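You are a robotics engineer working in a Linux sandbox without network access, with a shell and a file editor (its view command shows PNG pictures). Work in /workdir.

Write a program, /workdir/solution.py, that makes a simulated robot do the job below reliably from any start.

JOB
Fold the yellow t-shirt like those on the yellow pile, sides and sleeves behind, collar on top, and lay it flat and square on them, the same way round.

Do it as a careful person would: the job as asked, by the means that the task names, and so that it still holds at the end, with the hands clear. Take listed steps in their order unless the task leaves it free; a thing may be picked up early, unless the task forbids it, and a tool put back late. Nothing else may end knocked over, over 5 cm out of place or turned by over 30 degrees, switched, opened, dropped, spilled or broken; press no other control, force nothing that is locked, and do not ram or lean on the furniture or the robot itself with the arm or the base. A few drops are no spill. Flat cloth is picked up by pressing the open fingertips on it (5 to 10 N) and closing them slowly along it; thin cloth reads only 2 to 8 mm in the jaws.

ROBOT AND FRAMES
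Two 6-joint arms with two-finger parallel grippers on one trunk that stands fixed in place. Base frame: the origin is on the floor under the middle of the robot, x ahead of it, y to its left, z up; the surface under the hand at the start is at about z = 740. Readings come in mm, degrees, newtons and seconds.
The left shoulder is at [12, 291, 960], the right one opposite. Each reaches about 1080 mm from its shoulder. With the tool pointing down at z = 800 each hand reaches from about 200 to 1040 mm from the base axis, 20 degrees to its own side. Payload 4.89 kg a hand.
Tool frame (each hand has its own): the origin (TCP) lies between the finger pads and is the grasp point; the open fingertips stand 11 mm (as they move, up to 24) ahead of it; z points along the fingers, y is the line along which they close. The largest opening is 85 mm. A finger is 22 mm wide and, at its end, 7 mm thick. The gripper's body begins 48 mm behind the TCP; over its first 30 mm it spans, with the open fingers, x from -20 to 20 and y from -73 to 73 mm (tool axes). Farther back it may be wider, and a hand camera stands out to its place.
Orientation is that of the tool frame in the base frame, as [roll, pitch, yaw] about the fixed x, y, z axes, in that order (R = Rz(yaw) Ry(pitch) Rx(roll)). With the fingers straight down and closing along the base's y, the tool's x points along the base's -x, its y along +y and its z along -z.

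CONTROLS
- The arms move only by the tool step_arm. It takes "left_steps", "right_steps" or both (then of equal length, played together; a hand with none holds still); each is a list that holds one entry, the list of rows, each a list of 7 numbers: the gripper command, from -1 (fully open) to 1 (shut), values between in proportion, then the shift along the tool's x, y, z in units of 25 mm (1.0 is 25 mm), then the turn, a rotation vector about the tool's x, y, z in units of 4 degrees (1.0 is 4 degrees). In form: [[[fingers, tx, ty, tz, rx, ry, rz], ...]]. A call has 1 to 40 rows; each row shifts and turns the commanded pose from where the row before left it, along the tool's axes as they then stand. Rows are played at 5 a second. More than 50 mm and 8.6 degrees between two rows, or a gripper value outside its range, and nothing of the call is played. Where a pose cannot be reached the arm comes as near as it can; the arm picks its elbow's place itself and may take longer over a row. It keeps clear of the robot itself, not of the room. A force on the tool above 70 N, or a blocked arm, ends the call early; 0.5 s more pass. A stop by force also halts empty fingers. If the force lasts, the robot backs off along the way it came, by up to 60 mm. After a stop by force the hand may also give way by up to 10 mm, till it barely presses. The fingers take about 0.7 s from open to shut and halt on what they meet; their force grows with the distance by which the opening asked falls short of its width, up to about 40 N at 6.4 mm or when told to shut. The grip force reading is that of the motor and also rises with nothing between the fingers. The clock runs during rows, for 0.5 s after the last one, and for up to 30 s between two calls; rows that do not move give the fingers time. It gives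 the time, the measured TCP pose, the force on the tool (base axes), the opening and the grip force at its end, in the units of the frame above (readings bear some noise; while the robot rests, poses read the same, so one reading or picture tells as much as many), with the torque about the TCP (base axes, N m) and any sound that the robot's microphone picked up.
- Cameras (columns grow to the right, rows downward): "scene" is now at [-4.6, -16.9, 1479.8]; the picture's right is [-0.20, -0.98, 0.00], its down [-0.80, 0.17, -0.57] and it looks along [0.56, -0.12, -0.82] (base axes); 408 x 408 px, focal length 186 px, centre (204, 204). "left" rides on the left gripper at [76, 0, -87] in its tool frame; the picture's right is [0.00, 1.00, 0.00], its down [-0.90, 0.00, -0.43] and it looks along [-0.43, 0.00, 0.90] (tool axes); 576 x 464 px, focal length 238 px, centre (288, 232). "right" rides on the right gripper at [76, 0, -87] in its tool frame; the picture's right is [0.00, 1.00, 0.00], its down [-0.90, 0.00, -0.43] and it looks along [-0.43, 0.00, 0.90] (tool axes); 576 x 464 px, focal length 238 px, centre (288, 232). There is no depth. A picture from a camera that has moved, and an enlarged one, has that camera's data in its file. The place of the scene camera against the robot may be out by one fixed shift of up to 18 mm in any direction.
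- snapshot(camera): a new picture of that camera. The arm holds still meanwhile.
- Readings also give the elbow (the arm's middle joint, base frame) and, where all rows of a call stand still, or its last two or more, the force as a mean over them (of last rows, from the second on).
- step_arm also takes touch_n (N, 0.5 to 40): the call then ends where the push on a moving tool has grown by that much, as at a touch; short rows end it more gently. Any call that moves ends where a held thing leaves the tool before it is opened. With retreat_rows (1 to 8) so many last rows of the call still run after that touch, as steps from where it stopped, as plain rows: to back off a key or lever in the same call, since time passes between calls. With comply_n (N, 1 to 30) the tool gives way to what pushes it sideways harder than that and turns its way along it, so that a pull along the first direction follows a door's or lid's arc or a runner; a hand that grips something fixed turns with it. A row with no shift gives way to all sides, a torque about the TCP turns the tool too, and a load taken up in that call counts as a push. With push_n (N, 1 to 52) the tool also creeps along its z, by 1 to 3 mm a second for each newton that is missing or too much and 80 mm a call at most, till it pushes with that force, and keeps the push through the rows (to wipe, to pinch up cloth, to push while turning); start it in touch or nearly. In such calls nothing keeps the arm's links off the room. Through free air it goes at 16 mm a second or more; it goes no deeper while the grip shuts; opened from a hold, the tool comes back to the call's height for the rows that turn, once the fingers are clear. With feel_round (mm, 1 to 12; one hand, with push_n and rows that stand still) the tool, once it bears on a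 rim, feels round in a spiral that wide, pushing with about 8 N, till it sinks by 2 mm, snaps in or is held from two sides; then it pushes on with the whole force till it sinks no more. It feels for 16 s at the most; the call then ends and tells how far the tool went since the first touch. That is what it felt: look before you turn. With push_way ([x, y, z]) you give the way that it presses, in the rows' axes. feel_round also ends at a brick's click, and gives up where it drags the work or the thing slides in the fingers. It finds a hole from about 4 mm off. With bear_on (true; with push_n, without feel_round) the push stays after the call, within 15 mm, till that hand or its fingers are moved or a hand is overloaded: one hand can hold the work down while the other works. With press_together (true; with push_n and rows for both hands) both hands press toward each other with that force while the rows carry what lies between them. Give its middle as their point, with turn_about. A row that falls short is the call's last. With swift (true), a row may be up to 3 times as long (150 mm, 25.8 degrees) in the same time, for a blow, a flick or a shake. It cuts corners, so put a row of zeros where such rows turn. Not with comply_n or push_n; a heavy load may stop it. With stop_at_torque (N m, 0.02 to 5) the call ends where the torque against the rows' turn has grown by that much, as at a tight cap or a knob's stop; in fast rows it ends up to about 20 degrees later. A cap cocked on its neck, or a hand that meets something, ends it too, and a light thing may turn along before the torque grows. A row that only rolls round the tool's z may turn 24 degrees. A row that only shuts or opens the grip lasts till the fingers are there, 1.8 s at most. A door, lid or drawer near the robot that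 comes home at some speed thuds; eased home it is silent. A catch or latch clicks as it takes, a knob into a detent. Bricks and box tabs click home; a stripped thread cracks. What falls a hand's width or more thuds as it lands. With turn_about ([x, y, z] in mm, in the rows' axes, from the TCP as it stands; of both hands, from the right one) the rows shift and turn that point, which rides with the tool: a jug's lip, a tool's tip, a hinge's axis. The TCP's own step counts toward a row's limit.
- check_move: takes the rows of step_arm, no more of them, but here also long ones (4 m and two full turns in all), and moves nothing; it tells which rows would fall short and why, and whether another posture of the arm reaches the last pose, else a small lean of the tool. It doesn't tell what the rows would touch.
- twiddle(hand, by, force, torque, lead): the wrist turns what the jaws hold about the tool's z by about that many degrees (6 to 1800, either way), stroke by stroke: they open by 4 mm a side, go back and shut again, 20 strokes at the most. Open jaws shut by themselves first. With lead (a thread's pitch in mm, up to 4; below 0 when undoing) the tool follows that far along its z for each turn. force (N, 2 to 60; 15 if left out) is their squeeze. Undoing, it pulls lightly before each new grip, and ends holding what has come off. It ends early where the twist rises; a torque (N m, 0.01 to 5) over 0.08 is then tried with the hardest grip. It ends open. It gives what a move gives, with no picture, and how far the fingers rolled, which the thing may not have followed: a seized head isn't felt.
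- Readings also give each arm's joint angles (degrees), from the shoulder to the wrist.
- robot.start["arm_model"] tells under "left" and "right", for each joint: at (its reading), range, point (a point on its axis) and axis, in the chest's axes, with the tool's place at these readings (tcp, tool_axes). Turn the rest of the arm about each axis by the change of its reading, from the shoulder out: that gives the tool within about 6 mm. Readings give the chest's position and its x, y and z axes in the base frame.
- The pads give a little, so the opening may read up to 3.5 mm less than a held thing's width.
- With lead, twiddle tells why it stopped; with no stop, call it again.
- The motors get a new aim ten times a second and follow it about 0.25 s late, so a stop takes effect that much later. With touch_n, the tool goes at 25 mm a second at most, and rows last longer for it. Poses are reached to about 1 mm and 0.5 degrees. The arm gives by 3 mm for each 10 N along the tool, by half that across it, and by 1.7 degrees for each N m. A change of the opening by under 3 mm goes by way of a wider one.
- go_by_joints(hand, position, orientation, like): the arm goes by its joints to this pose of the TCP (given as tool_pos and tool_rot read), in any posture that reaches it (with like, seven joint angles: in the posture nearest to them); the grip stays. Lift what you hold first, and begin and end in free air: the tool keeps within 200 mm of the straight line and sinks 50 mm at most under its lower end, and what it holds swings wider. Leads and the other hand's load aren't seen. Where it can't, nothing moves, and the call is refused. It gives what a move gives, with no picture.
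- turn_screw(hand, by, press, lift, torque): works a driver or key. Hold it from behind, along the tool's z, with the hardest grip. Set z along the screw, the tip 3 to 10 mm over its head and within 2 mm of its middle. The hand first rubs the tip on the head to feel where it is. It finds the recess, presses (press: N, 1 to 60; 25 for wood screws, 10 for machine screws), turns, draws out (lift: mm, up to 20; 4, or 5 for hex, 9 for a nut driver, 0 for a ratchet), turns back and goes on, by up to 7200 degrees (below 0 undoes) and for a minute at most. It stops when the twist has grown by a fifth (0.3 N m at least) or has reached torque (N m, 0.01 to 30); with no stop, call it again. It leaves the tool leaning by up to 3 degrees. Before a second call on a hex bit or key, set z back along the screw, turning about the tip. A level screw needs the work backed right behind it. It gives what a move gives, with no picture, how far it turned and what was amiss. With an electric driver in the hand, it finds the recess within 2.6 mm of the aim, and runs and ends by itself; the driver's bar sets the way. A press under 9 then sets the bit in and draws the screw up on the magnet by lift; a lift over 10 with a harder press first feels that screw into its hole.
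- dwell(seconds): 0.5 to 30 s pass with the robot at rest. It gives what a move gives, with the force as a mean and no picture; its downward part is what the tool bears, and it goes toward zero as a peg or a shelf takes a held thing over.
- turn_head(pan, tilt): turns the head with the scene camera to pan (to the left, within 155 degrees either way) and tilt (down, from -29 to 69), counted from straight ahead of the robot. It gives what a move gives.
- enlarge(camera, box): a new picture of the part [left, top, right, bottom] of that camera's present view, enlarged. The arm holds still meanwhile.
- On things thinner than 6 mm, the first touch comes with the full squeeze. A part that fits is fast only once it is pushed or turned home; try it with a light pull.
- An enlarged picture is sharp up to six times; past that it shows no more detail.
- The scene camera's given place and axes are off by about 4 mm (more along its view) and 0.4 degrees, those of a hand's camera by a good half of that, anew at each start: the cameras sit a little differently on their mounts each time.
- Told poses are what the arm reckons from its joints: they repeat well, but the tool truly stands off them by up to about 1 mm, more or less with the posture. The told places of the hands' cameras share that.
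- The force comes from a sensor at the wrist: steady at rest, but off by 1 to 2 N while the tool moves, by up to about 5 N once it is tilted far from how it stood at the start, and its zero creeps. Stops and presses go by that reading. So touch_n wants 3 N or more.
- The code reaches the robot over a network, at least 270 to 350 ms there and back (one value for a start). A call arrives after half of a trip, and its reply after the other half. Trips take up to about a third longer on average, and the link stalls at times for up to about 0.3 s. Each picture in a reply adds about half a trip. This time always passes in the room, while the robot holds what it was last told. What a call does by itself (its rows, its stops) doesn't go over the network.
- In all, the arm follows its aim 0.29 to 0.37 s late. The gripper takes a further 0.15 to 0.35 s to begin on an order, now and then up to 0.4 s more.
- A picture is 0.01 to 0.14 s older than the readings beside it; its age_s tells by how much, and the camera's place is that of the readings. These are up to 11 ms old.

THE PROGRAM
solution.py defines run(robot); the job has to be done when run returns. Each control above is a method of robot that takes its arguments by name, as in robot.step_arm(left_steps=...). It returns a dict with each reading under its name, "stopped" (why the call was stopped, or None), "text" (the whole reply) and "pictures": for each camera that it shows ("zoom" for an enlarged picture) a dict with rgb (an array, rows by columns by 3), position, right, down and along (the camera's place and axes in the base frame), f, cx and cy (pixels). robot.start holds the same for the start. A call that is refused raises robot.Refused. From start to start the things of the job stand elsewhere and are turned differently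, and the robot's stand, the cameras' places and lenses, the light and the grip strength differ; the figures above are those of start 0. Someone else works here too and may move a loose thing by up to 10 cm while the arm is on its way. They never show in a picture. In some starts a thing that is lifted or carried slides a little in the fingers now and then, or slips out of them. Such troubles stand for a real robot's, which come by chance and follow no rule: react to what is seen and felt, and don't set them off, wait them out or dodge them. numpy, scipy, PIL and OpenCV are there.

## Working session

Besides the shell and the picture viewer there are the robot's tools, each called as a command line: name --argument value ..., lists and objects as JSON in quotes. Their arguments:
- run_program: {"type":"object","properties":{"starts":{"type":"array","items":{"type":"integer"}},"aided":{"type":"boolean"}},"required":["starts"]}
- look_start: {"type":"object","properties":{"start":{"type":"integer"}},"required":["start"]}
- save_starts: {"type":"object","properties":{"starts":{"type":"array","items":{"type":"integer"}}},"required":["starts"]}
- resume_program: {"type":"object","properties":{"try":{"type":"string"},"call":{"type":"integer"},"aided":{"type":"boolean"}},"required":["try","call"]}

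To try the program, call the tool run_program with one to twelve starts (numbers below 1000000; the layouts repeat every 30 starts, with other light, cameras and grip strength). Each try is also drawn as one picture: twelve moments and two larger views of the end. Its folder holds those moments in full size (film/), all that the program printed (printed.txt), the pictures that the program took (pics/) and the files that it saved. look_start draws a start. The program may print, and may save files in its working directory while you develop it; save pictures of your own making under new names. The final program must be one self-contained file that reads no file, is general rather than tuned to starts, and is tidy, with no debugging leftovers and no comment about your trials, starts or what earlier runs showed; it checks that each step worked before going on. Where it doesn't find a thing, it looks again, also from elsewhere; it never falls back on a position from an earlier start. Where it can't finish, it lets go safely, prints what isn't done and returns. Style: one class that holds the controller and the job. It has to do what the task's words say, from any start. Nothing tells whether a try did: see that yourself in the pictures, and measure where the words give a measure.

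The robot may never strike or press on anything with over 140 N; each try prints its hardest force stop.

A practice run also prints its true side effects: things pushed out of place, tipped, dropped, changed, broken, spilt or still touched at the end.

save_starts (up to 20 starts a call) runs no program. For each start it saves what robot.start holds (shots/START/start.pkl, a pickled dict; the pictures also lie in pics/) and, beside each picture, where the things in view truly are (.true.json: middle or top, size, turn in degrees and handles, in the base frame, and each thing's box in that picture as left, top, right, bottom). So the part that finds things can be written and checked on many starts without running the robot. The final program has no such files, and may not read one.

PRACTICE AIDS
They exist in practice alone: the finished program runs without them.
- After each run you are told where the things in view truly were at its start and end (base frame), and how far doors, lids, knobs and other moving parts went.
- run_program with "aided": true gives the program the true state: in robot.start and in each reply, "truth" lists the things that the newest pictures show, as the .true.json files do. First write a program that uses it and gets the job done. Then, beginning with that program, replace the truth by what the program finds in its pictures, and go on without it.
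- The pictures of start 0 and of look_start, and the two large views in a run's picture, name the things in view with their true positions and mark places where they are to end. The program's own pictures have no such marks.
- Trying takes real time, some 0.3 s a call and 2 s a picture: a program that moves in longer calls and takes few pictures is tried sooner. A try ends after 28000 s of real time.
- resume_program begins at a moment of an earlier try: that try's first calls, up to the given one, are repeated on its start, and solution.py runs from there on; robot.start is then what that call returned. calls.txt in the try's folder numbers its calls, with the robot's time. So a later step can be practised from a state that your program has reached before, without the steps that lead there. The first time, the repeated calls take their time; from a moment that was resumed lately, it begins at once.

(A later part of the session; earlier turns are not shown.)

run_program --starts '[120,121,122,123,124,125,126,127,128,129,130,131]'

```text
start 120: the program ran to its end; ended at 137 s after 69 calls; force stops 0; side effects: none; picture: runs/021_start120/film.png
truly, at the start (base frame, mm): yellow t-shirt middle [506.0, -191.0, 742.0], its own corners (two of the hem, then the upper outer ends) [[261.0, -46.0, 742.0], [290.0, -377.0, 742.0], [642.0, -433.0, 743.0], [598.0, 70.0, 743.0]], the middle of its top edge [708.0, -174.0, 742.0], 100% lying open; folded yellow t-shirt middle [529.0, 237.0, 771.0], turned -79.0 degrees; folded yellow t-shirt middle [539.0, 249.0, 750.0], turned -82.0 degrees; leaflet middle [882.0, 120.0, 873.0], turned -90.0 degrees; coffee flask middle [570.0, 428.0, 776.0], turned -90.0 degrees; grounds cup middle [657.0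, 428.0, 774.0], turned -90.0 degrees
truly, at the end (base frame, mm): yellow t-shirt middle [522.0, 231.0, 795.0], its own corners (two of the hem, then the upper outer ends) [[584.0, 249.0, 783.0], [604.0, 213.0, 785.0], [550.0, 285.0, 797.0], [562.0, 217.0, 794.0]], the middle of its top edge [639.0, 245.0, 783.0], 27% lying open; folded yellow t-shirt middle [529.0, 237.0, 771.0], turned -79.0 degrees; folded yellow t-shirt middle [539.0, 249.0, 750.0], turned -82.0 degrees; coffee flask middle [570.0, 428.0, 776.0], turned -90.0 degrees; leaflet middle [882.0, 120.0, 873.0], turned -90.0 degrees; grounds cup middle [657.0, 428.0, 774.0], turned -90.0 degrees; water tank middle [743.0, 428.0, 787.0], turned -90.0 degrees; drip needle middle [480.0, 477.0, 792.0], turned 90.0 degrees; leaflet middle [882.0, -330.0, 873.0], turned -90.0 degrees; drip needle middle [480.0, 533.0, 792.0], turned 90.0 degrees; mesh filter middle [647.0, 515.0, 770.0], turned 90.0 degrees; cork funnel middle [560.0, 515.0, 748.0], turned 90.0 degrees
Done: the folded shirt lies flat and square on the pile.

start 121: the program ran to its end; ended at 134 s after 69 calls; force stops 0; side effects: none; picture: runs/021_start121/film.png
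truly, at the start (base frame, mm): yellow t-shirt middle [478.0, -222.0, 742.0], its own corners (two of the hem, then the upper outer ends) [[271.0, -25.0, 742.0], [226.0, -355.0, 742.0], [558.0, -487.0, 743.0], [626.0, 13.0, 743.0]], the middle of its top edge [679.0, -249.0, 742.0], 100% lying open; folded yellow t-shirt middle [451.0, 255.0, 771.0], turned -93.0 degrees; folded yellow t-shirt middle [461.0, 255.0, 750.0], turned -95.0 degrees; leaflet middle [882.0, 120.0, 873.0], turned -90.0 degrees; coffee flask middle [570.0, 428.0, 776.0], turned -90.0 degrees
truly, at the end (base frame, mm): yellow t-shirt middle [437.0, 258.0, 797.0], its own corners (two of the hem, then the upper outer ends) [[517.0, 262.0, 786.0], [517.0, 247.0, 793.0], [475.0, 297.0, 796.0], [481.0, 219.0, 800.0]], the middle of its top edge [556.0, 248.0, 790.0], 25% lying open; folded yellow t-shirt middle [451.0, 255.0, 771.0], turned -93.0 degrees; folded yellow t-shirt middle [461.0, 255.0, 750.0], turned -95.0 degrees; coffee flask middle [570.0, 428.0, 776.0], turned -90.0 degrees; drip needle middle [480.0, 477.0, 792.0], turned 90.0 degrees; grounds cup middle [657.0, 428.0, 774.0], turned -90.0 degrees; drip needle middle [480.0, 533.0, 792.0], turned 90.0 degrees; water tank middle [743.0, 428.0, 787.0], turned -90.0 degrees; cork funnel middle [560.0, 515.0, 748.0], turned 90.0 degrees; leaflet middle [882.0, 120.0, 873.0], turned -90.0 degrees
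Done: the folded shirt lies flat and square on the pile.

start 122: the program ran to its end; ended at 141 s after 69 calls; force stops 0; side effects: none; picture: runs/021_start122/film.png
truly, at the start (base frame, mm): yellow t-shirt middle [485.0, -310.0, 742.0], its own corners (two of the hem, then the upper outer ends) [[237.0, -169.0, 742.0], [273.0, -500.0, 742.0], [626.0, -549.0, 743.0], [572.0, -47.0, 743.0]], the middle of its top edge [687.0, -289.0, 742.0], 100% lying open; folded yellow t-shirt middle [487.0, 121.0, 771.0], turned -88.0 degrees; folded yellow t-shirt middle [497.0, 126.0, 750.0], turned -90.0 degrees
truly, at the end (base frame, mm): yellow t-shirt middle [475.0, 119.0, 796.0], its own corners (two of the hem, then the upper outer ends) [[544.0, 136.0, 784.0], [532.0, 109.0, 786.0], [514.0, 171.0, 798.0], [519.0, 63.0, 798.0]], the middle of its top edge [591.0, 120.0, 783.0], 27% lying open; folded yellow t-shirt middle [487.0, 121.0, 771.0], turned -88.0 degrees; folded yellow t-shirt middle [497.0, 126.0, 750.0], turned -90.0 degrees; coffee flask middle [570.0, 328.0, 776.0], turned -90.0 degrees; drip needle middle [480.0, 377.0, 792.0], turned 90.0 degrees; grounds cup middle [657.0, 328.0, 774.0], turned -90.0 degrees; leaflet middle [882.0, 20.0, 873.0], turned -90.0 degrees; water tank middle [743.0, 328.0, 787.0], turned -90.0 degrees; drip needle middle [480.0, 433.0, 792.0], turned 90.0 degrees
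Done: the folded shirt lies flat and square on the pile.

start 123: the program ran to its end; ended at 141 s after 69 calls; force stops 0; side effects: none; picture: runs/021_start123/film.png
truly, at the start (base frame, mm): yellow t-shirt middle [515.0, -213.0, 742.0], its own corners (two of the hem, then the upper outer ends) [[282.0, -49.0, 742.0], [286.0, -382.0, 742.0], [633.0, -464.0, 743.0], [626.0, 41.0, 743.0]], the middle of its top edge [718.0, -210.0, 742.0], 100% lying open; folded yellow t-shirt middle [479.0, 224.0, 771.0], turned -85.0 degrees; folded yellow t-shirt middle [491.0, 231.0, 750.0], turned -88.0 degrees; leaflet middle [882.0, -330.0, 873.0], turned -90.0 degrees; leaflet middle [882.0, 120.0, 873.0], turned -90.0 degrees
truly, at the end (base frame, mm): yellow t-shirt middle [469.0, 227.0, 796.0], its own corners (two of the hem, then the upper outer ends) [[532.0, 228.0, 783.0], [550.0, 229.0, 800.0], [500.0, 286.0, 795.0], [541.0, 214.0, 804.0]], the middle of its top edge [585.0, 230.0, 783.0], 27% lying open; folded yellow t-shirt middle [479.0, 224.0, 771.0], turned -85.0 degrees; folded yellow t-shirt middle [491.0, 231.0, 750.0], turned -88.0 degrees; coffee flask middle [570.0, 428.0, 776.0], turned -90.0 degrees; drip needle middle [480.0, 477.0, 792.0], turned 90.0 degrees; grounds cup middle [657.0, 428.0, 774.0], turned -90.0 degrees; leaflet middle [882.0, 120.0, 873.0], turned -90.0 degrees; water tank middle [743.0, 428.0, 787.0], turned -90.0 degrees; drip needle middle [480.0, 533.0, 792.0], turned 90.0 degrees
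Done: the folded shirt lies flat and square on the pile.

start 124: the program ran to its end; ended at 144 s after 69 calls; force stops 0; side effects: none; picture: runs/021_start124/film.png
truly, at the start (base frame, mm): yellow t-shirt middle [506.0, -227.0, 742.0], its own corners (two of the hem, then the upper outer ends) [[254.0, -93.0, 742.0], [299.0, -423.0, 742.0], [654.0, -462.0, 743.0], [586.0, 38.0, 743.0]], the middle of its top edge [707.0, -200.0, 742.0], 100% lying open; folded yellow t-shirt middle [518.0, 225.0, 771.0], turned -104.0 degrees; folded yellow t-shirt middle [528.0, 225.0, 750.0], turned -107.0 degrees; leaflet middle [882.0, 120.0, 873.0], turned -90.0 degrees
truly, at the end (base frame, mm): yellow t-shirt middle [508.0, 230.0, 796.0], its own corners (two of the hem, then the upper outer ends) [[565.0, 220.0, 783.0], [577.0, 208.0, 786.0], [559.0, 259.0, 797.0], [548.0, 170.0, 797.0]], the middle of its top edge [619.0, 198.0, 783.0], 26% lying open; folded yellow t-shirt middle [518.0, 226.0, 771.0], turned -104.0 degrees; folded yellow t-shirt middle [528.0, 225.0, 750.0], turned -107.0 degrees; coffee flask middle [570.0, 428.0, 776.0], turned -90.0 degrees; leaflet middle [882.0, 120.0, 873.0], turned -90.0 degrees; grounds cup middle [657.0, 428.0, 774.0], turned -90.0 degrees; drip needle middle [480.0, 477.0, 792.0], turned 90.0 degrees; water tank middle [743.0, 428.0, 787.0], turned -90.0 degrees
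Done: the folded shirt lies flat and square on the pile.

start 125: the program ran to its end; ended at 150 s after 69 calls; force stops 0; side effects: none; picture: runs/021_start125/film.png
truly, at the start (base frame, mm): yellow t-shirt middle [513.0, -197.0, 742.0], its own corners (two of the hem, then the upper outer ends) [[313.0, 6.0, 742.0], [257.0, -322.0, 742.0], [584.0, -464.0, 743.0], [668.0, 33.0, 743.0]], the middle of its top edge [713.0, -231.0, 742.0], 100% lying open; folded yellow t-shirt middle [618.0, 230.0, 771.0], turned -78.0 degrees; folded yellow t-shirt middle [629.0, 242.0, 750.0], turned -81.0 degrees; leaflet middle [882.0, 120.0, 873.0], turned -90.0 degrees
truly, at the end (base frame, mm): yellow t-shirt middle [611.0, 231.0, 795.0], its own corners (two of the hem, then the upper outer ends) [[683.0, 256.0, 786.0], [713.0, 225.0, 790.0], [634.0, 294.0, 794.0], [678.0, 211.0, 794.0]], the middle of its top edge [719.0, 255.0, 783.0], 27% lying open; folded yellow t-shirt middle [618.0, 230.0, 771.0], turned -78.0 degrees; folded yellow t-shirt middle [629.0, 242.0, 750.0], turned -81.0 degrees; leaflet middle [882.0, 120.0, 873.0], turned -90.0 degrees; leaflet middle [882.0, -330.0, 873.0], turned -90.0 degrees; water tank middle [743.0, 428.0, 787.0], turned -90.0 degrees; grounds cup middle [657.0, 428.0, 774.0], turned -90.0 degrees; coffee flask middle [570.0, 428.0, 776.0], turned -90.0 degrees; drip needle middle [480.0, 477.0, 792.0], turned 90.0 degrees; mesh filter middle [647.0, 515.0, 770.0], turned 90.0 degrees; tank lid middle [733.0, 515.0, 748.0], turned 90.0 degrees
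Done: the folded shirt lies flat and square on the pile.

start 126: the program ran to its end; ended at 145 s after 69 calls; force stops 0; side effects: none; picture: runs/021_start126/film.png
truly, at the start (base frame, mm): yellow t-shirt middle [519.0, -224.0, 742.0], its own corners (two of the hem, then the upper outer ends) [[295.0, -48.0, 742.0], [281.0, -380.0, 742.0], [623.0, -481.0, 743.0], [645.0, 23.0, 743.0]], the middle of its top edge [722.0, -233.0, 742.0], 100% lying open; folded yellow t-shirt middle [575.0, 257.0, 771.0], turned -100.0 degrees; leaflet middle [882.0, 120.0, 873.0], turned -90.0 degrees; folded yellow t-shirt middle [585.0, 255.0, 750.0], turned -103.0 degrees; grounds cup middle [657.0, 428.0, 774.0], turned -90.0 degrees; water tank middle [743.0, 428.0, 787.0], turned -90.0 degrees; coffee flask middle [570.0, 428.0, 776.0], turned -90.0 degrees
truly, at the end (base frame, mm): yellow t-shirt middle [564.0, 264.0, 795.0], its own corners (two of the hem, then the upper outer ends) [[637.0, 251.0, 787.0], [633.0, 216.0, 788.0], [620.0, 303.0, 795.0], [597.0, 206.0, 790.0]], the middle of its top edge [681.0, 240.0, 783.0], 27% lying open; folded yellow t-shirt middle [575.0, 257.0, 771.0], turned -100.0 degrees; folded yellow t-shirt middle [585.0, 255.0, 750.0], turned -103.0 degrees; leaflet middle [882.0, 120.0, 873.0], turned -90.0 degrees; coffee flask middle [570.0, 428.0, 776.0], turned -90.0 degrees; grounds cup middle [657.0, 428.0, 774.0], turned -90.0 degrees; water tank middle [743.0, 428.0, 787.0], turned -90.0 degrees; drip needle middle [480.0, 477.0, 792.0], turned 90.0 degrees; mesh filter middle [647.0, 515.0, 770.0], turned 90.0 degrees; drip needle middle [480.0, 533.0, 792.0], turned 90.0 degrees; cork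 funnel middle [560.0, 515.0, 748.0], turned 90.0 degrees; tank lid middle [733.0, 515.0, 748.0], turned 90.0 degrees
Done: the folded shirt lies flat and square on the pile.

start 127: the program ran to its end; ended at 144 s after 69 calls; force stops 0; side effects: none; picture: runs/021_start127/film.png
truly, at the start (base frame, mm): yellow t-shirt middle [486.0, -213.0, 742.0], its own corners (two of the hem, then the upper outer ends) [[296.0, -1.0, 742.0], [224.0, -326.0, 742.0], [544.0, -484.0, 743.0], [652.0, 9.0, 743.0]], the middle of its top edge [684.0, -257.0, 742.0], 100% lying open; folded yellow t-shirt middle [582.0, 236.0, 771.0], turned -75.0 degrees; folded yellow t-shirt middle [592.0, 249.0, 750.0], turned -78.0 degrees; leaflet middle [882.0, 120.0, 873.0], turned -90.0 degrees
truly, at the end (base frame, mm): yellow t-shirt middle [567.0, 237.0, 797.0], its own corners (two of the hem, then the upper outer ends) [[629.0, 264.0, 786.0], [635.0, 248.0, 789.0], [607.0, 293.0, 794.0], [625.0, 200.0, 796.0]], the middle of its top edge [689.0, 254.0, 783.0], 27% lying open; folded yellow t-shirt middle [582.0, 236.0, 771.0], turned -75.0 degrees; folded yellow t-shirt middle [592.0, 249.0, 750.0], turned -78.0 degrees; leaflet middle [882.0, 120.0, 873.0], turned -90.0 degrees; leaflet middle [882.0, -330.0, 873.0], turned -90.0 degrees; grounds cup middle [657.0, 428.0, 774.0], turned -90.0 degrees; water tank middle [743.0, 428.0, 787.0], turned -90.0 degrees; coffee flask middle [570.0, 428.0, 776.0], turned -90.0 degrees; drip needle middle [480.0, 477.0, 792.0], turned 90.0 degrees; mesh filter middle [647.0, 515.0, 770.0], turned 90.0 degrees; cork funnel middle [560.0, 515.0, 748.0], turned 90.0 degrees; tank lid middle [733.0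, 515.0, 748.0], turned 90.0 degrees; drip needle middle [480.0, 533.0, 792.0], turned 90.0 degrees
Done: the folded shirt lies flat and square on the pile.

start 128: the program ran to its end; ended at 142 s after 69 calls; force stops 0; side effects: none; picture: runs/021_start128/film.png
truly, at the start (base frame, mm): yellow t-shirt middle [512.0, -302.0, 742.0], its own corners (two of the hem, then the upper outer ends) [[288.0, -126.0, 742.0], [274.0, -459.0, 742.0], [617.0, -559.0, 743.0], [637.0, -55.0, 743.0]], the middle of its top edge [715.0, -310.0, 742.0], 100% lying open; folded yellow t-shirt middle [519.0, 115.0, 771.0], turned -72.0 degrees; folded yellow t-shirt middle [528.0, 125.0, 750.0], turned -74.0 degrees
truly, at the end (base frame, mm): yellow t-shirt middle [512.0, 111.0, 795.0], its own corners (two of the hem, then the upper outer ends) [[577.0, 143.0, 784.0], [598.0, 106.0, 786.0], [529.0, 168.0, 798.0], [571.0, 109.0, 794.0]], the middle of its top edge [624.0, 137.0, 783.0], 27% lying open; folded yellow t-shirt middle [519.0, 115.0, 771.0], turned -72.0 degrees; folded yellow t-shirt middle [528.0, 125.0, 750.0], turned -74.0 degrees; coffee flask middle [620.0, 328.0, 776.0], turned -90.0 degrees; drip needle middle [530.0, 377.0, 792.0], turned 90.0 degrees; grounds cup middle [707.0, 328.0, 774.0], turned -90.0 degrees; leaflet middle [932.0, 20.0, 873.0], turned -90.0 degrees; water tank middle [793.0, 328.0, 787.0], turned -90.0 degrees; leaflet middle [932.0, -430.0, 873.0], turned -90.0 degrees; drip needle middle [530.0, 433.0, 792.0], turned 90.0 degrees; cork funnel middle [610.0, 415.0, 748.0], turned 90.0 degrees
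Done: the folded shirt lies flat and square on the pile.

start 129: the program ran to its end; ended at 154 s after 69 calls; force stops 0; side effects: none; picture: runs/021_start129/film.png
truly, at the start (base frame, mm): yellow t-shirt middle [496.0, -228.0, 742.0], its own corners (two of the hem, then the upper outer ends) [[288.0, -32.0, 742.0], [245.0, -363.0, 742.0], [577.0, -493.0, 743.0], [643.0, 8.0, 743.0]], the middle of its top edge [697.0, -254.0, 742.0], 100% lying open; folded yellow t-shirt middle [428.0, 228.0, 771.0], turned -102.0 degrees; folded yellow t-shirt middle [438.0, 226.0, 750.0], turned -105.0 degrees; leaflet middle [882.0, 120.0, 873.0], turned -90.0 degrees
truly, at the end (base frame, mm): yellow t-shirt middle [423.0, 231.0, 797.0], its own corners (two of the hem, then the upper outer ends) [[476.0, 229.0, 783.0], [495.0, 203.0, 790.0], [489.0, 272.0, 798.0], [463.0, 172.0, 795.0]], the middle of its top edge [533.0, 193.0, 784.0], 27% lying open; folded yellow t-shirt middle [429.0, 228.0, 771.0], turned -102.0 degrees; folded yellow t-shirt middle [438.0, 226.0, 750.0], turned -105.0 degrees; coffee flask middle [570.0, 428.0, 776.0], turned -90.0 degrees; drip needle middle [480.0, 477.0, 792.0], turned 90.0 degrees; grounds cup middle [657.0, 428.0, 774.0], turned -90.0 degrees; drip needle middle [480.0, 533.0, 792.0], turned 90.0 degrees
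Done: the folded shirt lies flat and square on the pile.

start 130: the program ran to its end; ended at 135 s after 69 calls; force stops 0; side effects: none; picture: runs/021_start130/film.png
truly, at the start (base frame, mm): yellow t-shirt middle [551.0, -188.0, 742.0], its own corners (two of the hem, then the upper outer ends) [[326.0, -14.0, 742.0], [314.0, -346.0, 742.0], [657.0, -444.0, 743.0], [675.0, 60.0, 743.0]], the middle of its top edge [754.0, -195.0, 742.0], 100% lying open; folded yellow t-shirt middle [615.0, 220.0, 771.0], turned -82.0 degrees; folded yellow t-shirt middle [626.0, 230.0, 750.0], turned -84.0 degrees; leaflet middle [932.0, 120.0, 873.0], turned -90.0 degrees
truly, at the end (base frame, mm): yellow t-shirt middle [604.0, 223.0, 795.0], its own corners (two of the hem, then the upper outer ends) [[671.0, 235.0, 783.0], [695.0, 210.0, 787.0], [634.0, 273.0, 797.0], [661.0, 176.0, 793.0]], the middle of its top edge [716.0, 236.0, 783.0], 26% lying open; folded yellow t-shirt middle [615.0, 220.0, 771.0], turned -82.0 degrees; folded yellow t-shirt middle [626.0, 230.0, 750.0], turned -84.0 degrees; leaflet middle [932.0, 120.0, 873.0], turned -90.0 degrees; coffee flask middle [620.0, 428.0, 776.0], turned -90.0 degrees; grounds cup middle [707.0, 428.0, 774.0], turned -90.0 degrees; water tank middle [793.0, 428.0, 787.0], turned -90.0 degrees; leaflet middle [932.0, -330.0, 873.0], turned -90.0 degrees; drip needle middle [530.0, 477.0, 792.0], turned 90.0 degrees; mesh filter middle [697.0, 515.0, 770.0], turned 90.0 degrees
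Done: the folded shirt lies flat and square on the pile.

start 131: the program ran to its end; ended at 147 s after 69 calls; force stops 0; side effects: none; picture: runs/021_start131/film.png
truly, at the start (base frame, mm): yellow t-shirt middle [548.0, -302.0, 742.0], its own corners (two of the hem, then the upper outer ends) [[289.0, -182.0, 742.0], [352.0, -509.0, 742.0], [709.0, -528.0, 743.0], [613.0, -32.0, 743.0]], the middle of its top edge [747.0, -263.0, 742.0], 100% lying open; folded yellow t-shirt middle [594.0, 131.0, 771.0], turned -96.0 degrees; folded yellow t-shirt middle [604.0, 129.0, 750.0], turned -98.0 degrees; leaflet middle [932.0, 20.0, 873.0], turned -90.0 degrees; coffee flask middle [620.0, 328.0, 776.0], turned -90.0 degrees; grounds cup middle [707.0, 328.0, 774.0], turned -90.0 degrees; water tank middle [793.0, 328.0, 787.0], turned -90.0 degrees; drip needle middle [530.0, 377.0, 792.0], turned 90.0 degrees
truly, at the end (base frame, mm): yellow t-shirt middle [583.0, 135.0, 794.0], its own corners (two of the hem, then the upper outer ends) [[665.0, 131.0, 786.0], [641.0, 109.0, 794.0], [640.0, 185.0, 800.0], [641.0, 98.0, 793.0]], the middle of its top edge [698.0, 120.0, 783.0], 27% lying open; folded yellow t-shirt middle [595.0, 131.0, 771.0], turned -96.0 degrees; folded yellow t-shirt middle [604.0, 129.0, 750.0], turned -98.0 degrees; leaflet middle [932.0, 20.0, 873.0], turned -90.0 degrees; coffee flask middle [620.0, 328.0, 776.0], turned -90.0 degrees; grounds cup middle [707.0, 328.0, 774.0], turned -90.0 degrees; water tank middle [793.0, 328.0, 787.0], turned -90.0 degrees; drip needle middle [530.0, 377.0, 792.0], turned 90.0 degrees; drip needle middle [530.0, 433.0, 792.0], turned 90.0 degrees; mesh filter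 middle [697.0, 415.0, 770.0], turned 90.0 degrees; cork funnel middle [610.0, 415.0, 748.0], turned 90.0 degrees
Done: the folded shirt lies flat and square on the pile.
```

```bash
cd /workdir && cmp solution.py dev/main.py && cd dev && python3 ends.py 021
```

```text
021_start120 v  along -114 119 across: fold (86, -89) mid (82, -98) shoulder (83, -97) top 0
021_start121 v  along -122 115 across: fold (86, -85) mid (91, -87) shoulder (93, -87) top 0
021_start122 v  along -118 119 across: fold (90, -86) mid (88, -88) shoulder (90, -89) top 0
021_start123 v  along -114 120 across: fold (89, -85) mid (96, -88) shoulder (101, -89) top 0
021_start124 v  along -119 117 across: fold (85, -86) mid (90, -89) shoulder (95, -90) top 0
021_start125 v  along -114 119 across: fold (86, -87) mid (94, -88) shoulder (99, -89) top 0
021_start126 v  along -117 120 across: fold (95, -83) mid (98, -87) shoulder (99, -87) top 0
021_start127 v  along -121 122 across: fold (97, -84) mid (98, -88) shoulder (97, -95) top 0
021_start128 v  along -116 115 across: fold (87, -89) mid (89, -94) shoulder (92, -94) top 0
021_start129 v  along -114 124 across: fold (88, -85) mid (90, -90) shoulder (91, -99) top 0
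021_start130 v  along -114 116 across: fold (90, -83) mid (94, -85) shoulder (93, -85) top 0
021_start131 v  along -119 115 across: fold (96, -84) mid (102, -88) shoulder (106, -86) top 0
```

View /workdir/dev/m.png

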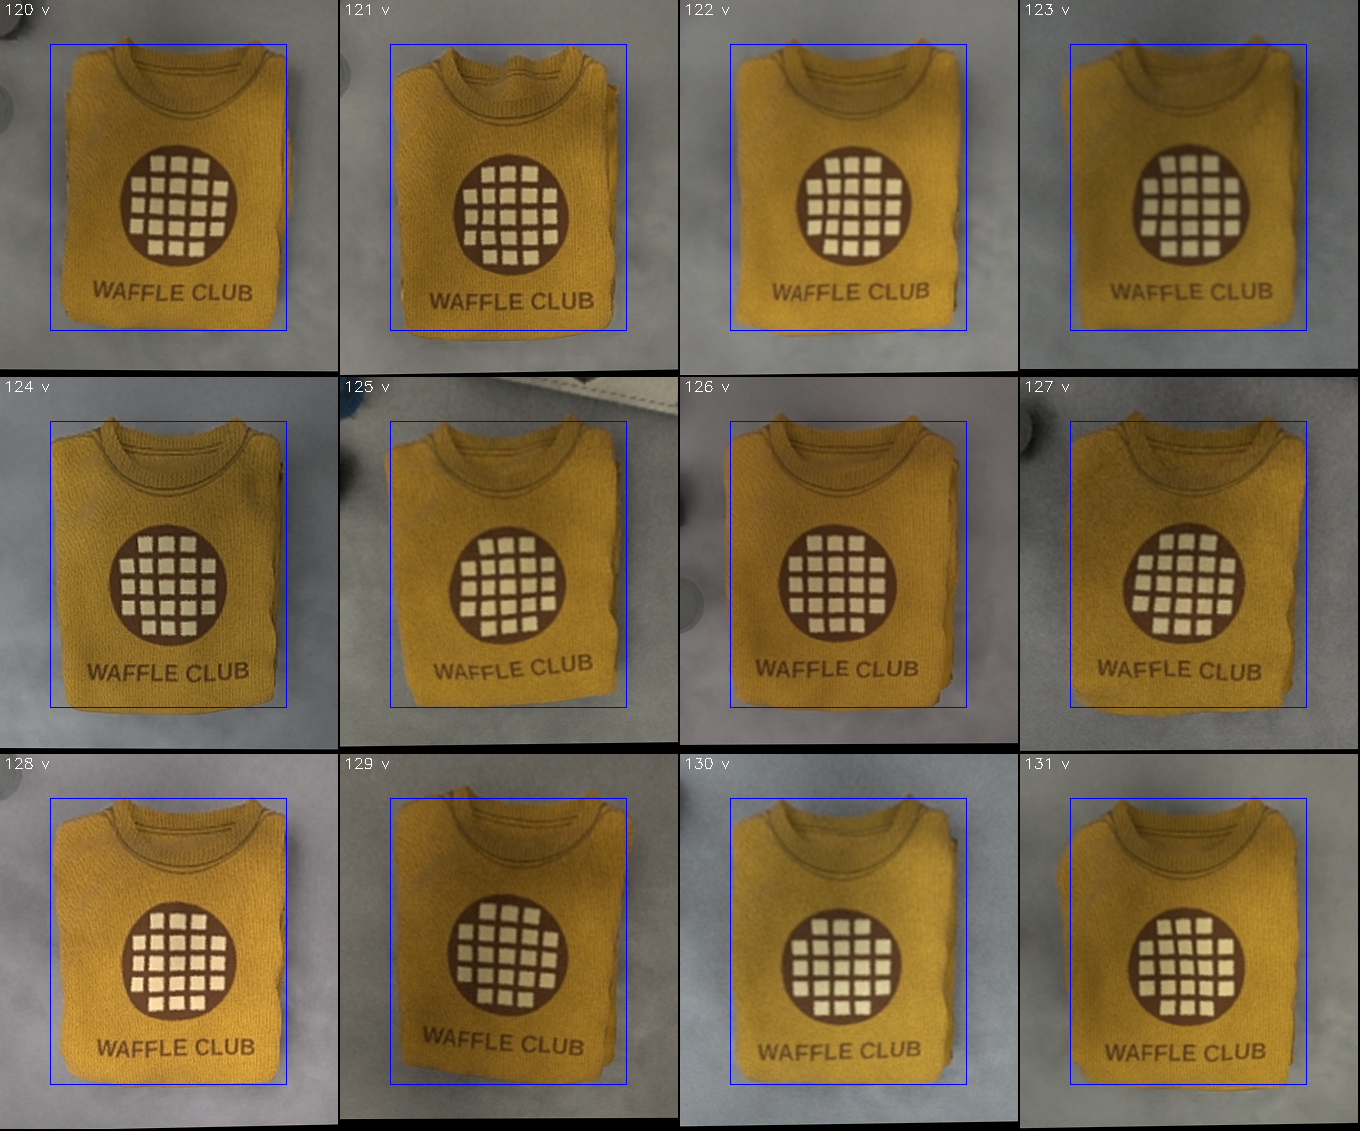

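View /workdir/runs/021_start131/film.png

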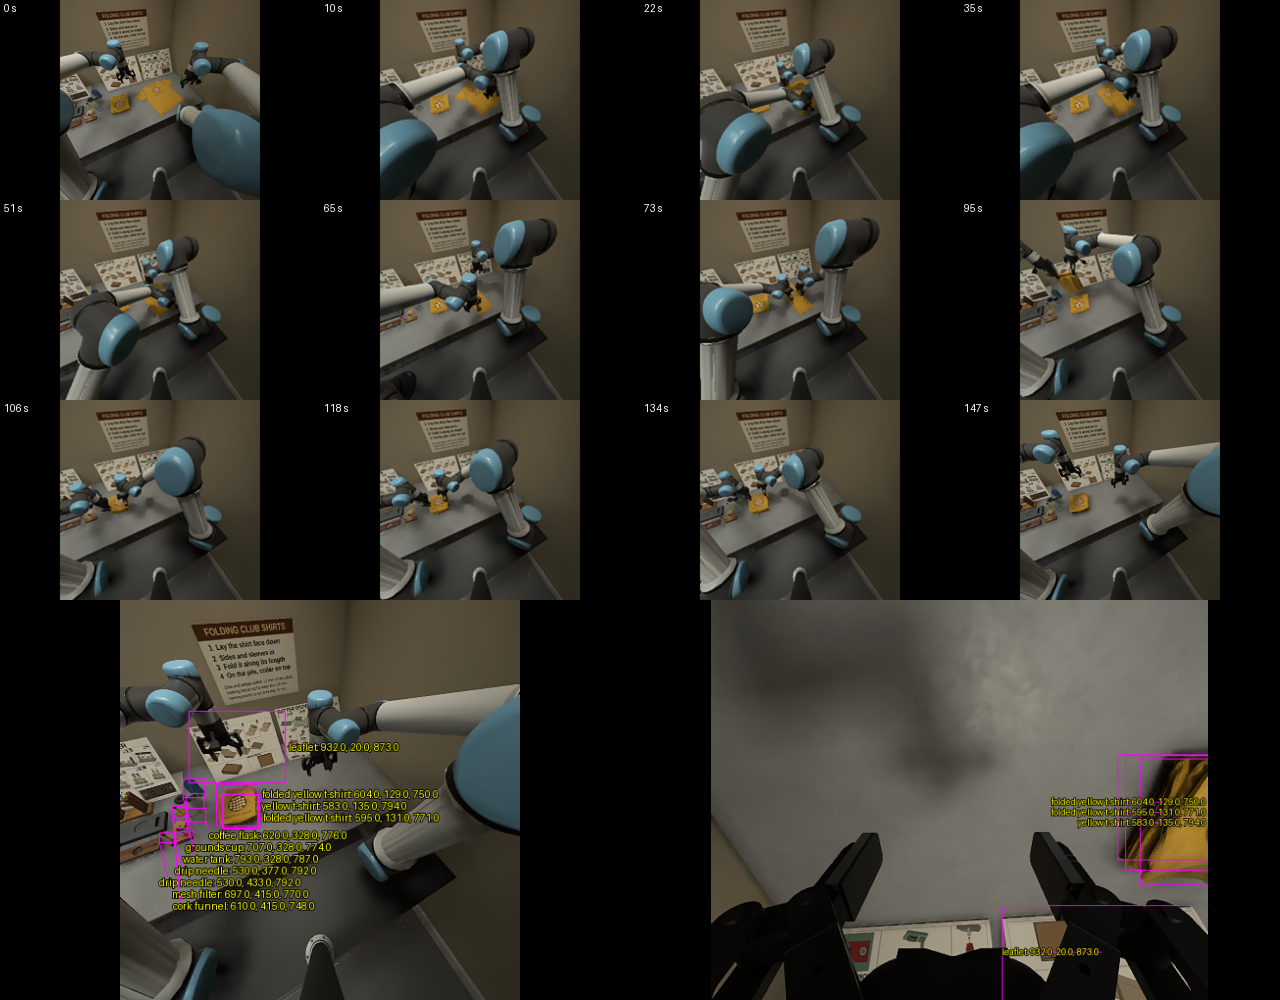

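run_program --starts '[132,133,134,135,136,137,138,139,140]'

```text
start 132: the program ran to its end; ended at 136 s after 69 calls; force stops 0; side effects: none; picture: runs/022_start132/film.png
truly, at the start (base frame, mm): yellow t-shirt middle [502.0, -225.0, 742.0], its own corners (two of the hem, then the upper outer ends) [[261.0, -73.0, 742.0], [281.0, -406.0, 742.0], [632.0, -470.0, 743.0], [601.0, 33.0, 743.0]], the middle of its top edge [705.0, -213.0, 742.0], 100% lying open; leaflet middle [882.0, 120.0, 873.0], turned -90.0 degrees; folded yellow t-shirt middle [580.0, 234.0, 771.0], turned -78.0 degrees; folded yellow t-shirt middle [591.0, 246.0, 750.0], turned -80.0 degrees; leaflet middle [882.0, -330.0, 873.0], turned -90.0 degrees
truly, at the end (base frame, mm): yellow t-shirt middle [573.0, 233.0, 797.0], its own corners (two of the hem, then the upper outer ends) [[639.0, 264.0, 784.0], [644.0, 234.0, 790.0], [597.0, 294.0, 802.0], [626.0, 238.0, 794.0]], the middle of its top edge [691.0, 246.0, 783.0], 27% lying open; folded yellow t-shirt middle [580.0, 234.0, 771.0], turned -78.0 degrees; folded yellow t-shirt middle [591.0, 246.0, 750.0], turned -80.0 degrees; leaflet middle [882.0, 120.0, 873.0], turned -90.0 degrees; grounds cup middle [657.0, 428.0, 774.0], turned -90.0 degrees; water tank middle [743.0, 428.0, 787.0], turned -90.0 degrees; coffee flask middle [570.0, 428.0, 776.0], turned -90.0 degrees; leaflet middle [882.0, -330.0, 873.0], turned -90.0 degrees; drip needle middle [480.0, 477.0, 792.0], turned 90.0 degrees; mesh filter middle [647.0, 515.0, 770.0], turned 90.0 degrees; cork funnel middle [560.0, 515.0, 748.0], turned 90.0 degrees; drip needle middle [480.0, 533.0, 792.0], turned 90.0 degrees; tank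 lid middle [733.0, 515.0, 748.0], turned 90.0 degrees
Done: the folded shirt lies flat and square on the pile.

start 133: the program ran to its end; ended at 145 s after 69 calls; force stops 0; side effects: none; picture: runs/022_start133/film.png
truly, at the start (base frame, mm): yellow t-shirt middle [490.0, -221.0, 742.0], its own corners (two of the hem, then the upper outer ends) [[302.0, -7.0, 742.0], [227.0, -331.0, 742.0], [545.0, -493.0, 743.0], [659.0, -1.0, 743.0]], the middle of its top edge [688.0, -267.0, 742.0], 100% lying open; folded yellow t-shirt middle [630.0, 224.0, 771.0], turned -87.0 degrees; folded yellow t-shirt middle [641.0, 230.0, 750.0], turned -89.0 degrees; leaflet middle [882.0, 120.0, 873.0], turned -90.0 degrees
truly, at the end (base frame, mm): yellow t-shirt middle [619.0, 224.0, 794.0], its own corners (two of the hem, then the upper outer ends) [[695.0, 271.0, 790.0], [701.0, 165.0, 788.0], [677.0, 271.0, 801.0], [667.0, 229.0, 793.0]], the middle of its top edge [733.0, 195.0, 783.0], 29% lying open; folded yellow t-shirt middle [630.0, 224.0, 771.0], turned -87.0 degrees; leaflet middle [882.0, 120.0, 873.0], turned -90.0 degrees; folded yellow t-shirt middle [641.0, 230.0, 750.0], turned -89.0 degrees; water tank middle [743.0, 428.0, 787.0], turned -90.0 degrees; grounds cup middle [657.0, 428.0, 774.0], turned -90.0 degrees; leaflet middle [882.0, -330.0, 873.0], turned -90.0 degrees; coffee flask middle [570.0, 428.0, 776.0], turned -90.0 degrees; drip needle middle [480.0, 477.0, 792.0], turned 90.0 degrees; mesh filter middle [647.0, 515.0, 770.0], turned 90.0 degrees
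Done: the folded shirt lies flat and square on the pile.

start 134: the program ran to its end; ended at 137 s after 69 calls; force stops 0; side effects: none; picture: runs/022_start134/film.png
truly, at the start (base frame, mm): yellow t-shirt middle [451.0, -169.0, 742.0], its own corners (two of the hem, then the upper outer ends) [[224.0, 4.0, 742.0], [215.0, -329.0, 742.0], [559.0, -424.0, 743.0], [573.0, 80.0, 743.0]], the middle of its top edge [654.0, -175.0, 742.0], 100% lying open; folded yellow t-shirt middle [544.0, 245.0, 771.0], turned -95.0 degrees; folded yellow t-shirt middle [554.0, 244.0, 750.0], turned -98.0 degrees; leaflet middle [882.0, 120.0, 873.0], turned -90.0 degrees
truly, at the end (base frame, mm): yellow t-shirt middle [528.0, 253.0, 796.0], its own corners (two of the hem, then the upper outer ends) [[612.0, 254.0, 784.0], [596.0, 208.0, 786.0], [566.0, 291.0, 799.0], [557.0, 202.0, 799.0]], the middle of its top edge [647.0, 245.0, 785.0], 26% lying open; folded yellow t-shirt middle [544.0, 245.0, 771.0], turned -95.0 degrees; folded yellow t-shirt middle [554.0, 244.0, 750.0], turned -98.0 degrees; coffee flask middle [570.0, 428.0, 776.0], turned -90.0 degrees; leaflet middle [882.0, 120.0, 873.0], turned -90.0 degrees; grounds cup middle [657.0, 428.0, 774.0], turned -90.0 degrees; water tank middle [743.0, 428.0, 787.0], turned -90.0 degrees; drip needle middle [480.0, 477.0, 792.0], turned 90.0 degrees; drip needle middle [480.0, 533.0, 792.0], turned 90.0 degrees; cork funnel middle [560.0, 515.0, 748.0], turned 90.0 degrees; mesh filter middle [647.0, 515.0, 770.0], turned 90.0 degrees
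Done: the folded shirt lies flat and square on the pile.

start 135: the program ran to its end; ended at 135 s after 69 calls; force stops 0; side effects: none; picture: runs/022_start135/film.png
truly, at the start (base frame, mm): yellow t-shirt middle [512.0, -214.0, 742.0], its own corners (two of the hem, then the upper outer ends) [[303.0, -20.0, 742.0], [262.0, -350.0, 742.0], [595.0, -478.0, 743.0], [657.0, 22.0, 743.0]], the middle of its top edge [713.0, -239.0, 742.0], 100% lying open; folded yellow t-shirt middle [573.0, 238.0, 771.0], turned -117.0 degrees; folded yellow t-shirt middle [582.0, 242.0, 750.0], turned -119.0 degrees; leaflet middle [882.0, 120.0, 873.0], turned -90.0 degrees
truly, at the end (base frame, mm): yellow t-shirt middle [565.0, 242.0, 795.0], its own corners (two of the hem, then the upper outer ends) [[629.0, 219.0, 785.0], [615.0, 194.0, 793.0], [637.0, 265.0, 801.0], [606.0, 212.0, 794.0]], the middle of its top edge [670.0, 184.0, 783.0], 29% lying open; folded yellow t-shirt middle [573.0, 238.0, 771.0], turned -117.0 degrees; folded yellow t-shirt middle [582.0, 242.0, 750.0], turned -119.0 degrees; leaflet middle [882.0, 120.0, 873.0], turned -90.0 degrees; coffee flask middle [570.0, 428.0, 776.0], turned -90.0 degrees; grounds cup middle [657.0, 428.0, 774.0], turned -90.0 degrees; water tank middle [743.0, 428.0, 787.0], turned -90.0 degrees; drip needle middle [480.0, 477.0, 792.0], turned 90.0 degrees; drip needle middle [480.0, 533.0, 792.0], turned 90.0 degrees
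Done: the folded shirt lies flat and square on the pile.

start 136: the program ran to its end; ended at 143 s after 69 calls; force stops 0; side effects: none; picture: runs/022_start136/film.png
truly, at the start (base frame, mm): yellow t-shirt middle [463.0, -179.0, 742.0], its own corners (two of the hem, then the upper outer ends) [[213.0, -43.0, 742.0], [254.0, -373.0, 742.0], [608.0, -415.0, 743.0], [546.0, 86.0, 743.0]], the middle of its top edge [664.0, -154.0, 742.0], 100% lying open; folded yellow t-shirt middle [493.0, 219.0, 771.0], turned -95.0 degrees; folded yellow t-shirt middle [503.0, 217.0, 750.0], turned -97.0 degrees; leaflet middle [882.0, 120.0, 873.0], turned -90.0 degrees
truly, at the end (base frame, mm): yellow t-shirt middle [483.0, 220.0, 796.0], its own corners (two of the hem, then the upper outer ends) [[553.0, 209.0, 784.0], [549.0, 205.0, 788.0], [532.0, 261.0, 797.0], [533.0, 171.0, 799.0]], the middle of its top edge [598.0, 207.0, 783.0], 26% lying open; folded yellow t-shirt middle [493.0, 219.0, 771.0], turned -95.0 degrees; folded yellow t-shirt middle [503.0, 217.0, 750.0], turned -97.0 degrees; coffee flask middle [570.0, 428.0, 776.0], turned -90.0 degrees; drip needle middle [480.0, 477.0, 792.0], turned 90.0 degrees; grounds cup middle [657.0, 428.0, 774.0], turned -90.0 degrees; leaflet middle [882.0, 120.0, 873.0], turned -90.0 degrees; water tank middle [743.0, 428.0, 787.0], turned -90.0 degrees; drip needle middle [480.0, 533.0, 792.0], turned 90.0 degrees
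Done: the folded shirt lies flat and square on the pile.

start 137: the program ran to its end; ended at 139 s after 69 calls; force stops 0; side effects: none; picture: runs/022_start137/film.png
truly, at the start (base frame, mm): yellow t-shirt middle [494.0, -220.0, 742.0], its own corners (two of the hem, then the upper outer ends) [[244.0, -84.0, 742.0], [285.0, -414.0, 742.0], [639.0, -456.0, 743.0], [576.0, 44.0, 742.0]], the middle of its top edge [695.0, -195.0, 742.0], 100% lying open; folded yellow t-shirt middle [576.0, 243.0, 771.0], turned -87.0 degrees; folded yellow t-shirt middle [587.0, 249.0, 750.0], turned -89.0 degrees; leaflet middle [882.0, 120.0, 873.0], turned -90.0 degrees; leaflet middle [882.0, -330.0, 873.0], turned -90.0 degrees
truly, at the end (base frame, mm): yellow t-shirt middle [566.0, 251.0, 796.0], its own corners (two of the hem, then the upper outer ends) [[651.0, 265.0, 784.0], [644.0, 239.0, 785.0], [590.0, 289.0, 795.0], [603.0, 245.0, 794.0]], the middle of its top edge [680.0, 245.0, 784.0], 26% lying open; folded yellow t-shirt middle [576.0, 243.0, 771.0], turned -87.0 degrees; folded yellow t-shirt middle [587.0, 249.0, 750.0], turned -89.0 degrees; leaflet middle [882.0, 120.0, 873.0], turned -90.0 degrees; grounds cup middle [657.0, 428.0, 774.0], turned -90.0 degrees; coffee flask middle [570.0, 428.0, 776.0], turned -90.0 degrees; water tank middle [743.0, 428.0, 787.0], turned -90.0 degrees; drip needle middle [480.0, 477.0, 792.0], turned 90.0 degrees; mesh filter middle [647.0, 515.0, 770.0], turned 90.0 degrees; cork funnel middle [560.0, 515.0, 748.0], turned 90.0 degrees; drip needle middle [480.0, 533.0, 792.0], turned 90.0 degrees; leaflet middle [882.0, -330.0, 873.0], turned -90.0 degrees; tank lid middle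 [733.0, 515.0, 748.0], turned 90.0 degrees
Done: the folded shirt lies flat and square on the pile.

start 138: the program ran to its end; ended at 137 s after 69 calls; force stops 0; side effects: none; picture: runs/022_start138/film.png
truly, at the start (base frame, mm): yellow t-shirt middle [564.0, -216.0, 742.0], its own corners (two of the hem, then the upper outer ends) [[328.0, -57.0, 742.0], [338.0, -389.0, 742.0], [687.0, -464.0, 743.0], [671.0, 40.0, 743.0]], the middle of its top edge [767.0, -209.0, 742.0], 100% lying open; folded yellow t-shirt middle [656.0, 228.0, 771.0], turned -114.0 degrees; folded yellow t-shirt middle [665.0, 232.0, 750.0], turned -116.0 degrees
truly, at the end (base frame, mm): yellow t-shirt middle [654.0, 235.0, 795.0], its own corners (two of the hem, then the upper outer ends) [[725.0, 219.0, 785.0], [713.0, 162.0, 786.0], [710.0, 264.0, 798.0], [689.0, 188.0, 795.0]], the middle of its top edge [761.0, 177.0, 782.0], 28% lying open; folded yellow t-shirt middle [656.0, 228.0, 771.0], turned -114.0 degrees; folded yellow t-shirt middle [665.0, 232.0, 750.0], turned -116.0 degrees; leaflet middle [932.0, 120.0, 873.0], turned -90.0 degrees; grounds cup middle [707.0, 428.0, 774.0], turned -90.0 degrees; coffee flask middle [620.0, 428.0, 776.0], turned -90.0 degrees; water tank middle [793.0, 428.0, 787.0], turned -90.0 degrees; drip needle middle [530.0, 477.0, 792.0], turned 90.0 degrees
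Done: the folded shirt lies flat and square on the pile.

start 139: the program ran to its end; ended at 153 s after 69 calls; force stops 0; side effects: none; picture: runs/022_start139/film.png
truly, at the start (base frame, mm): yellow t-shirt middle [486.0, -189.0, 742.0], its own corners (two of the hem, then the upper outer ends) [[235.0, -54.0, 742.0], [278.0, -384.0, 742.0], [633.0, -424.0, 743.0], [567.0, 76.0, 743.0]], the middle of its top edge [687.0, -162.0, 742.0], 100% lying open; leaflet middle [882.0, 120.0, 873.0], turned -90.0 degrees; folded yellow t-shirt middle [493.0, 228.0, 771.0], turned -93.0 degrees; folded yellow t-shirt middle [503.0, 228.0, 750.0], turned -96.0 degrees; water tank middle [743.0, 428.0, 787.0], turned -90.0 degrees; grounds cup middle [657.0, 428.0, 774.0], turned -90.0 degrees; coffee flask middle [570.0, 428.0, 776.0], turned -90.0 degrees
truly, at the end (base frame, mm): yellow t-shirt middle [482.0, 233.0, 796.0], its own corners (two of the hem, then the upper outer ends) [[544.0, 233.0, 783.0], [575.0, 212.0, 789.0], [518.0, 277.0, 797.0], [521.0, 209.0, 792.0]], the middle of its top edge [594.0, 221.0, 783.0], 26% lying open; folded yellow t-shirt middle [493.0, 228.0, 771.0], turned -93.0 degrees; folded yellow t-shirt middle [503.0, 228.0, 750.0], turned -96.0 degrees; coffee flask middle [570.0, 428.0, 776.0], turned -90.0 degrees; drip needle middle [480.0, 477.0, 792.0], turned 90.0 degrees; grounds cup middle [657.0, 428.0, 774.0], turned -90.0 degrees; leaflet middle [882.0, 120.0, 873.0], turned -90.0 degrees; water tank middle [743.0, 428.0, 787.0], turned -90.0 degrees; drip needle middle [480.0, 533.0, 792.0], turned 90.0 degrees
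Done: the folded shirt lies flat and square on the pile.

start 140: the program ran to its end; ended at 139 s after 69 calls; force stops 0; side effects: none; picture: runs/022_start140/film.png
truly, at the start (base frame, mm): yellow t-shirt middle [467.0, -198.0, 742.0], its own corners (two of the hem, then the upper outer ends) [[239.0, -27.0, 742.0], [232.0, -360.0, 742.0], [577.0, -453.0, 743.0], [587.0, 52.0, 743.0]], the middle of its top edge [670.0, -202.0, 742.0], 100% lying open; folded yellow t-shirt middle [553.0, 229.0, 771.0], turned -88.0 degrees; folded yellow t-shirt middle [563.0, 233.0, 750.0], turned -91.0 degrees; leaflet middle [882.0, 120.0, 873.0], turned -90.0 degrees
truly, at the end (base frame, mm): yellow t-shirt middle [542.0, 229.0, 796.0], its own corners (two of the hem, then the upper outer ends) [[617.0, 230.0, 788.0], [614.0, 227.0, 794.0], [598.0, 271.0, 805.0], [612.0, 203.0, 799.0]], the middle of its top edge [646.0, 225.0, 783.0], 27% lying open; folded yellow t-shirt middle [553.0, 229.0, 771.0], turned -88.0 degrees; folded yellow t-shirt middle [563.0, 233.0, 750.0], turned -91.0 degrees; leaflet middle [882.0, 120.0, 873.0], turned -90.0 degrees; coffee flask middle [570.0, 428.0, 776.0], turned -90.0 degrees; grounds cup middle [657.0, 428.0, 774.0], turned -90.0 degrees; water tank middle [743.0, 428.0, 787.0], turned -90.0 degrees; drip needle middle [480.0, 477.0, 792.0], turned 90.0 degrees; drip needle middle [480.0, 533.0, 792.0], turned 90.0 degrees; mesh filter middle [647.0, 515.0, 770.0], turned 90.0 degrees; cork funnel middle [560.0, 515.0, 748.0], turned 90.0 degrees
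Done: the folded shirt lies flat and square on the pile.
```

```bash
cd /workdir && cd dev && python3 ends.py 022
```

```text
022_start132 v  along -113 121 across: fold (88, -89) mid (88, -90) shoulder (89, -92) top 0
022_start133 v  along -117 122 across: fold (106, -87) mid (99, -102) shoulder (102, -104) top 0
022_start134 v  along -126 116 across: fold (92, -83) mid (101, -86) shoulder (102, -86) top 0
022_start135 v  along -120 124 across: fold (91, -91) mid (97, -94) shoulder (102, -95) top 0
022_start136 v  along -116 117 across: fold (85, -85) mid (90, -87) shoulder (95, -87) top 0
022_start137 v  along -113 117 across: fold (97, -83) mid (98, -86) shoulder (96, -87) top 0
022_start138 v  along -111 130 across: fold (98, -85) mid (103, -88) shoulder (105, -87) top 0
022_start139 v  along -120 114 across: fold (97, -81) mid (96, -84) shoulder (99, -85) top 0
022_start140 v  along -121 110 across: fold (91, -86) mid (98, -91) shoulder (102, -90) top 0
```

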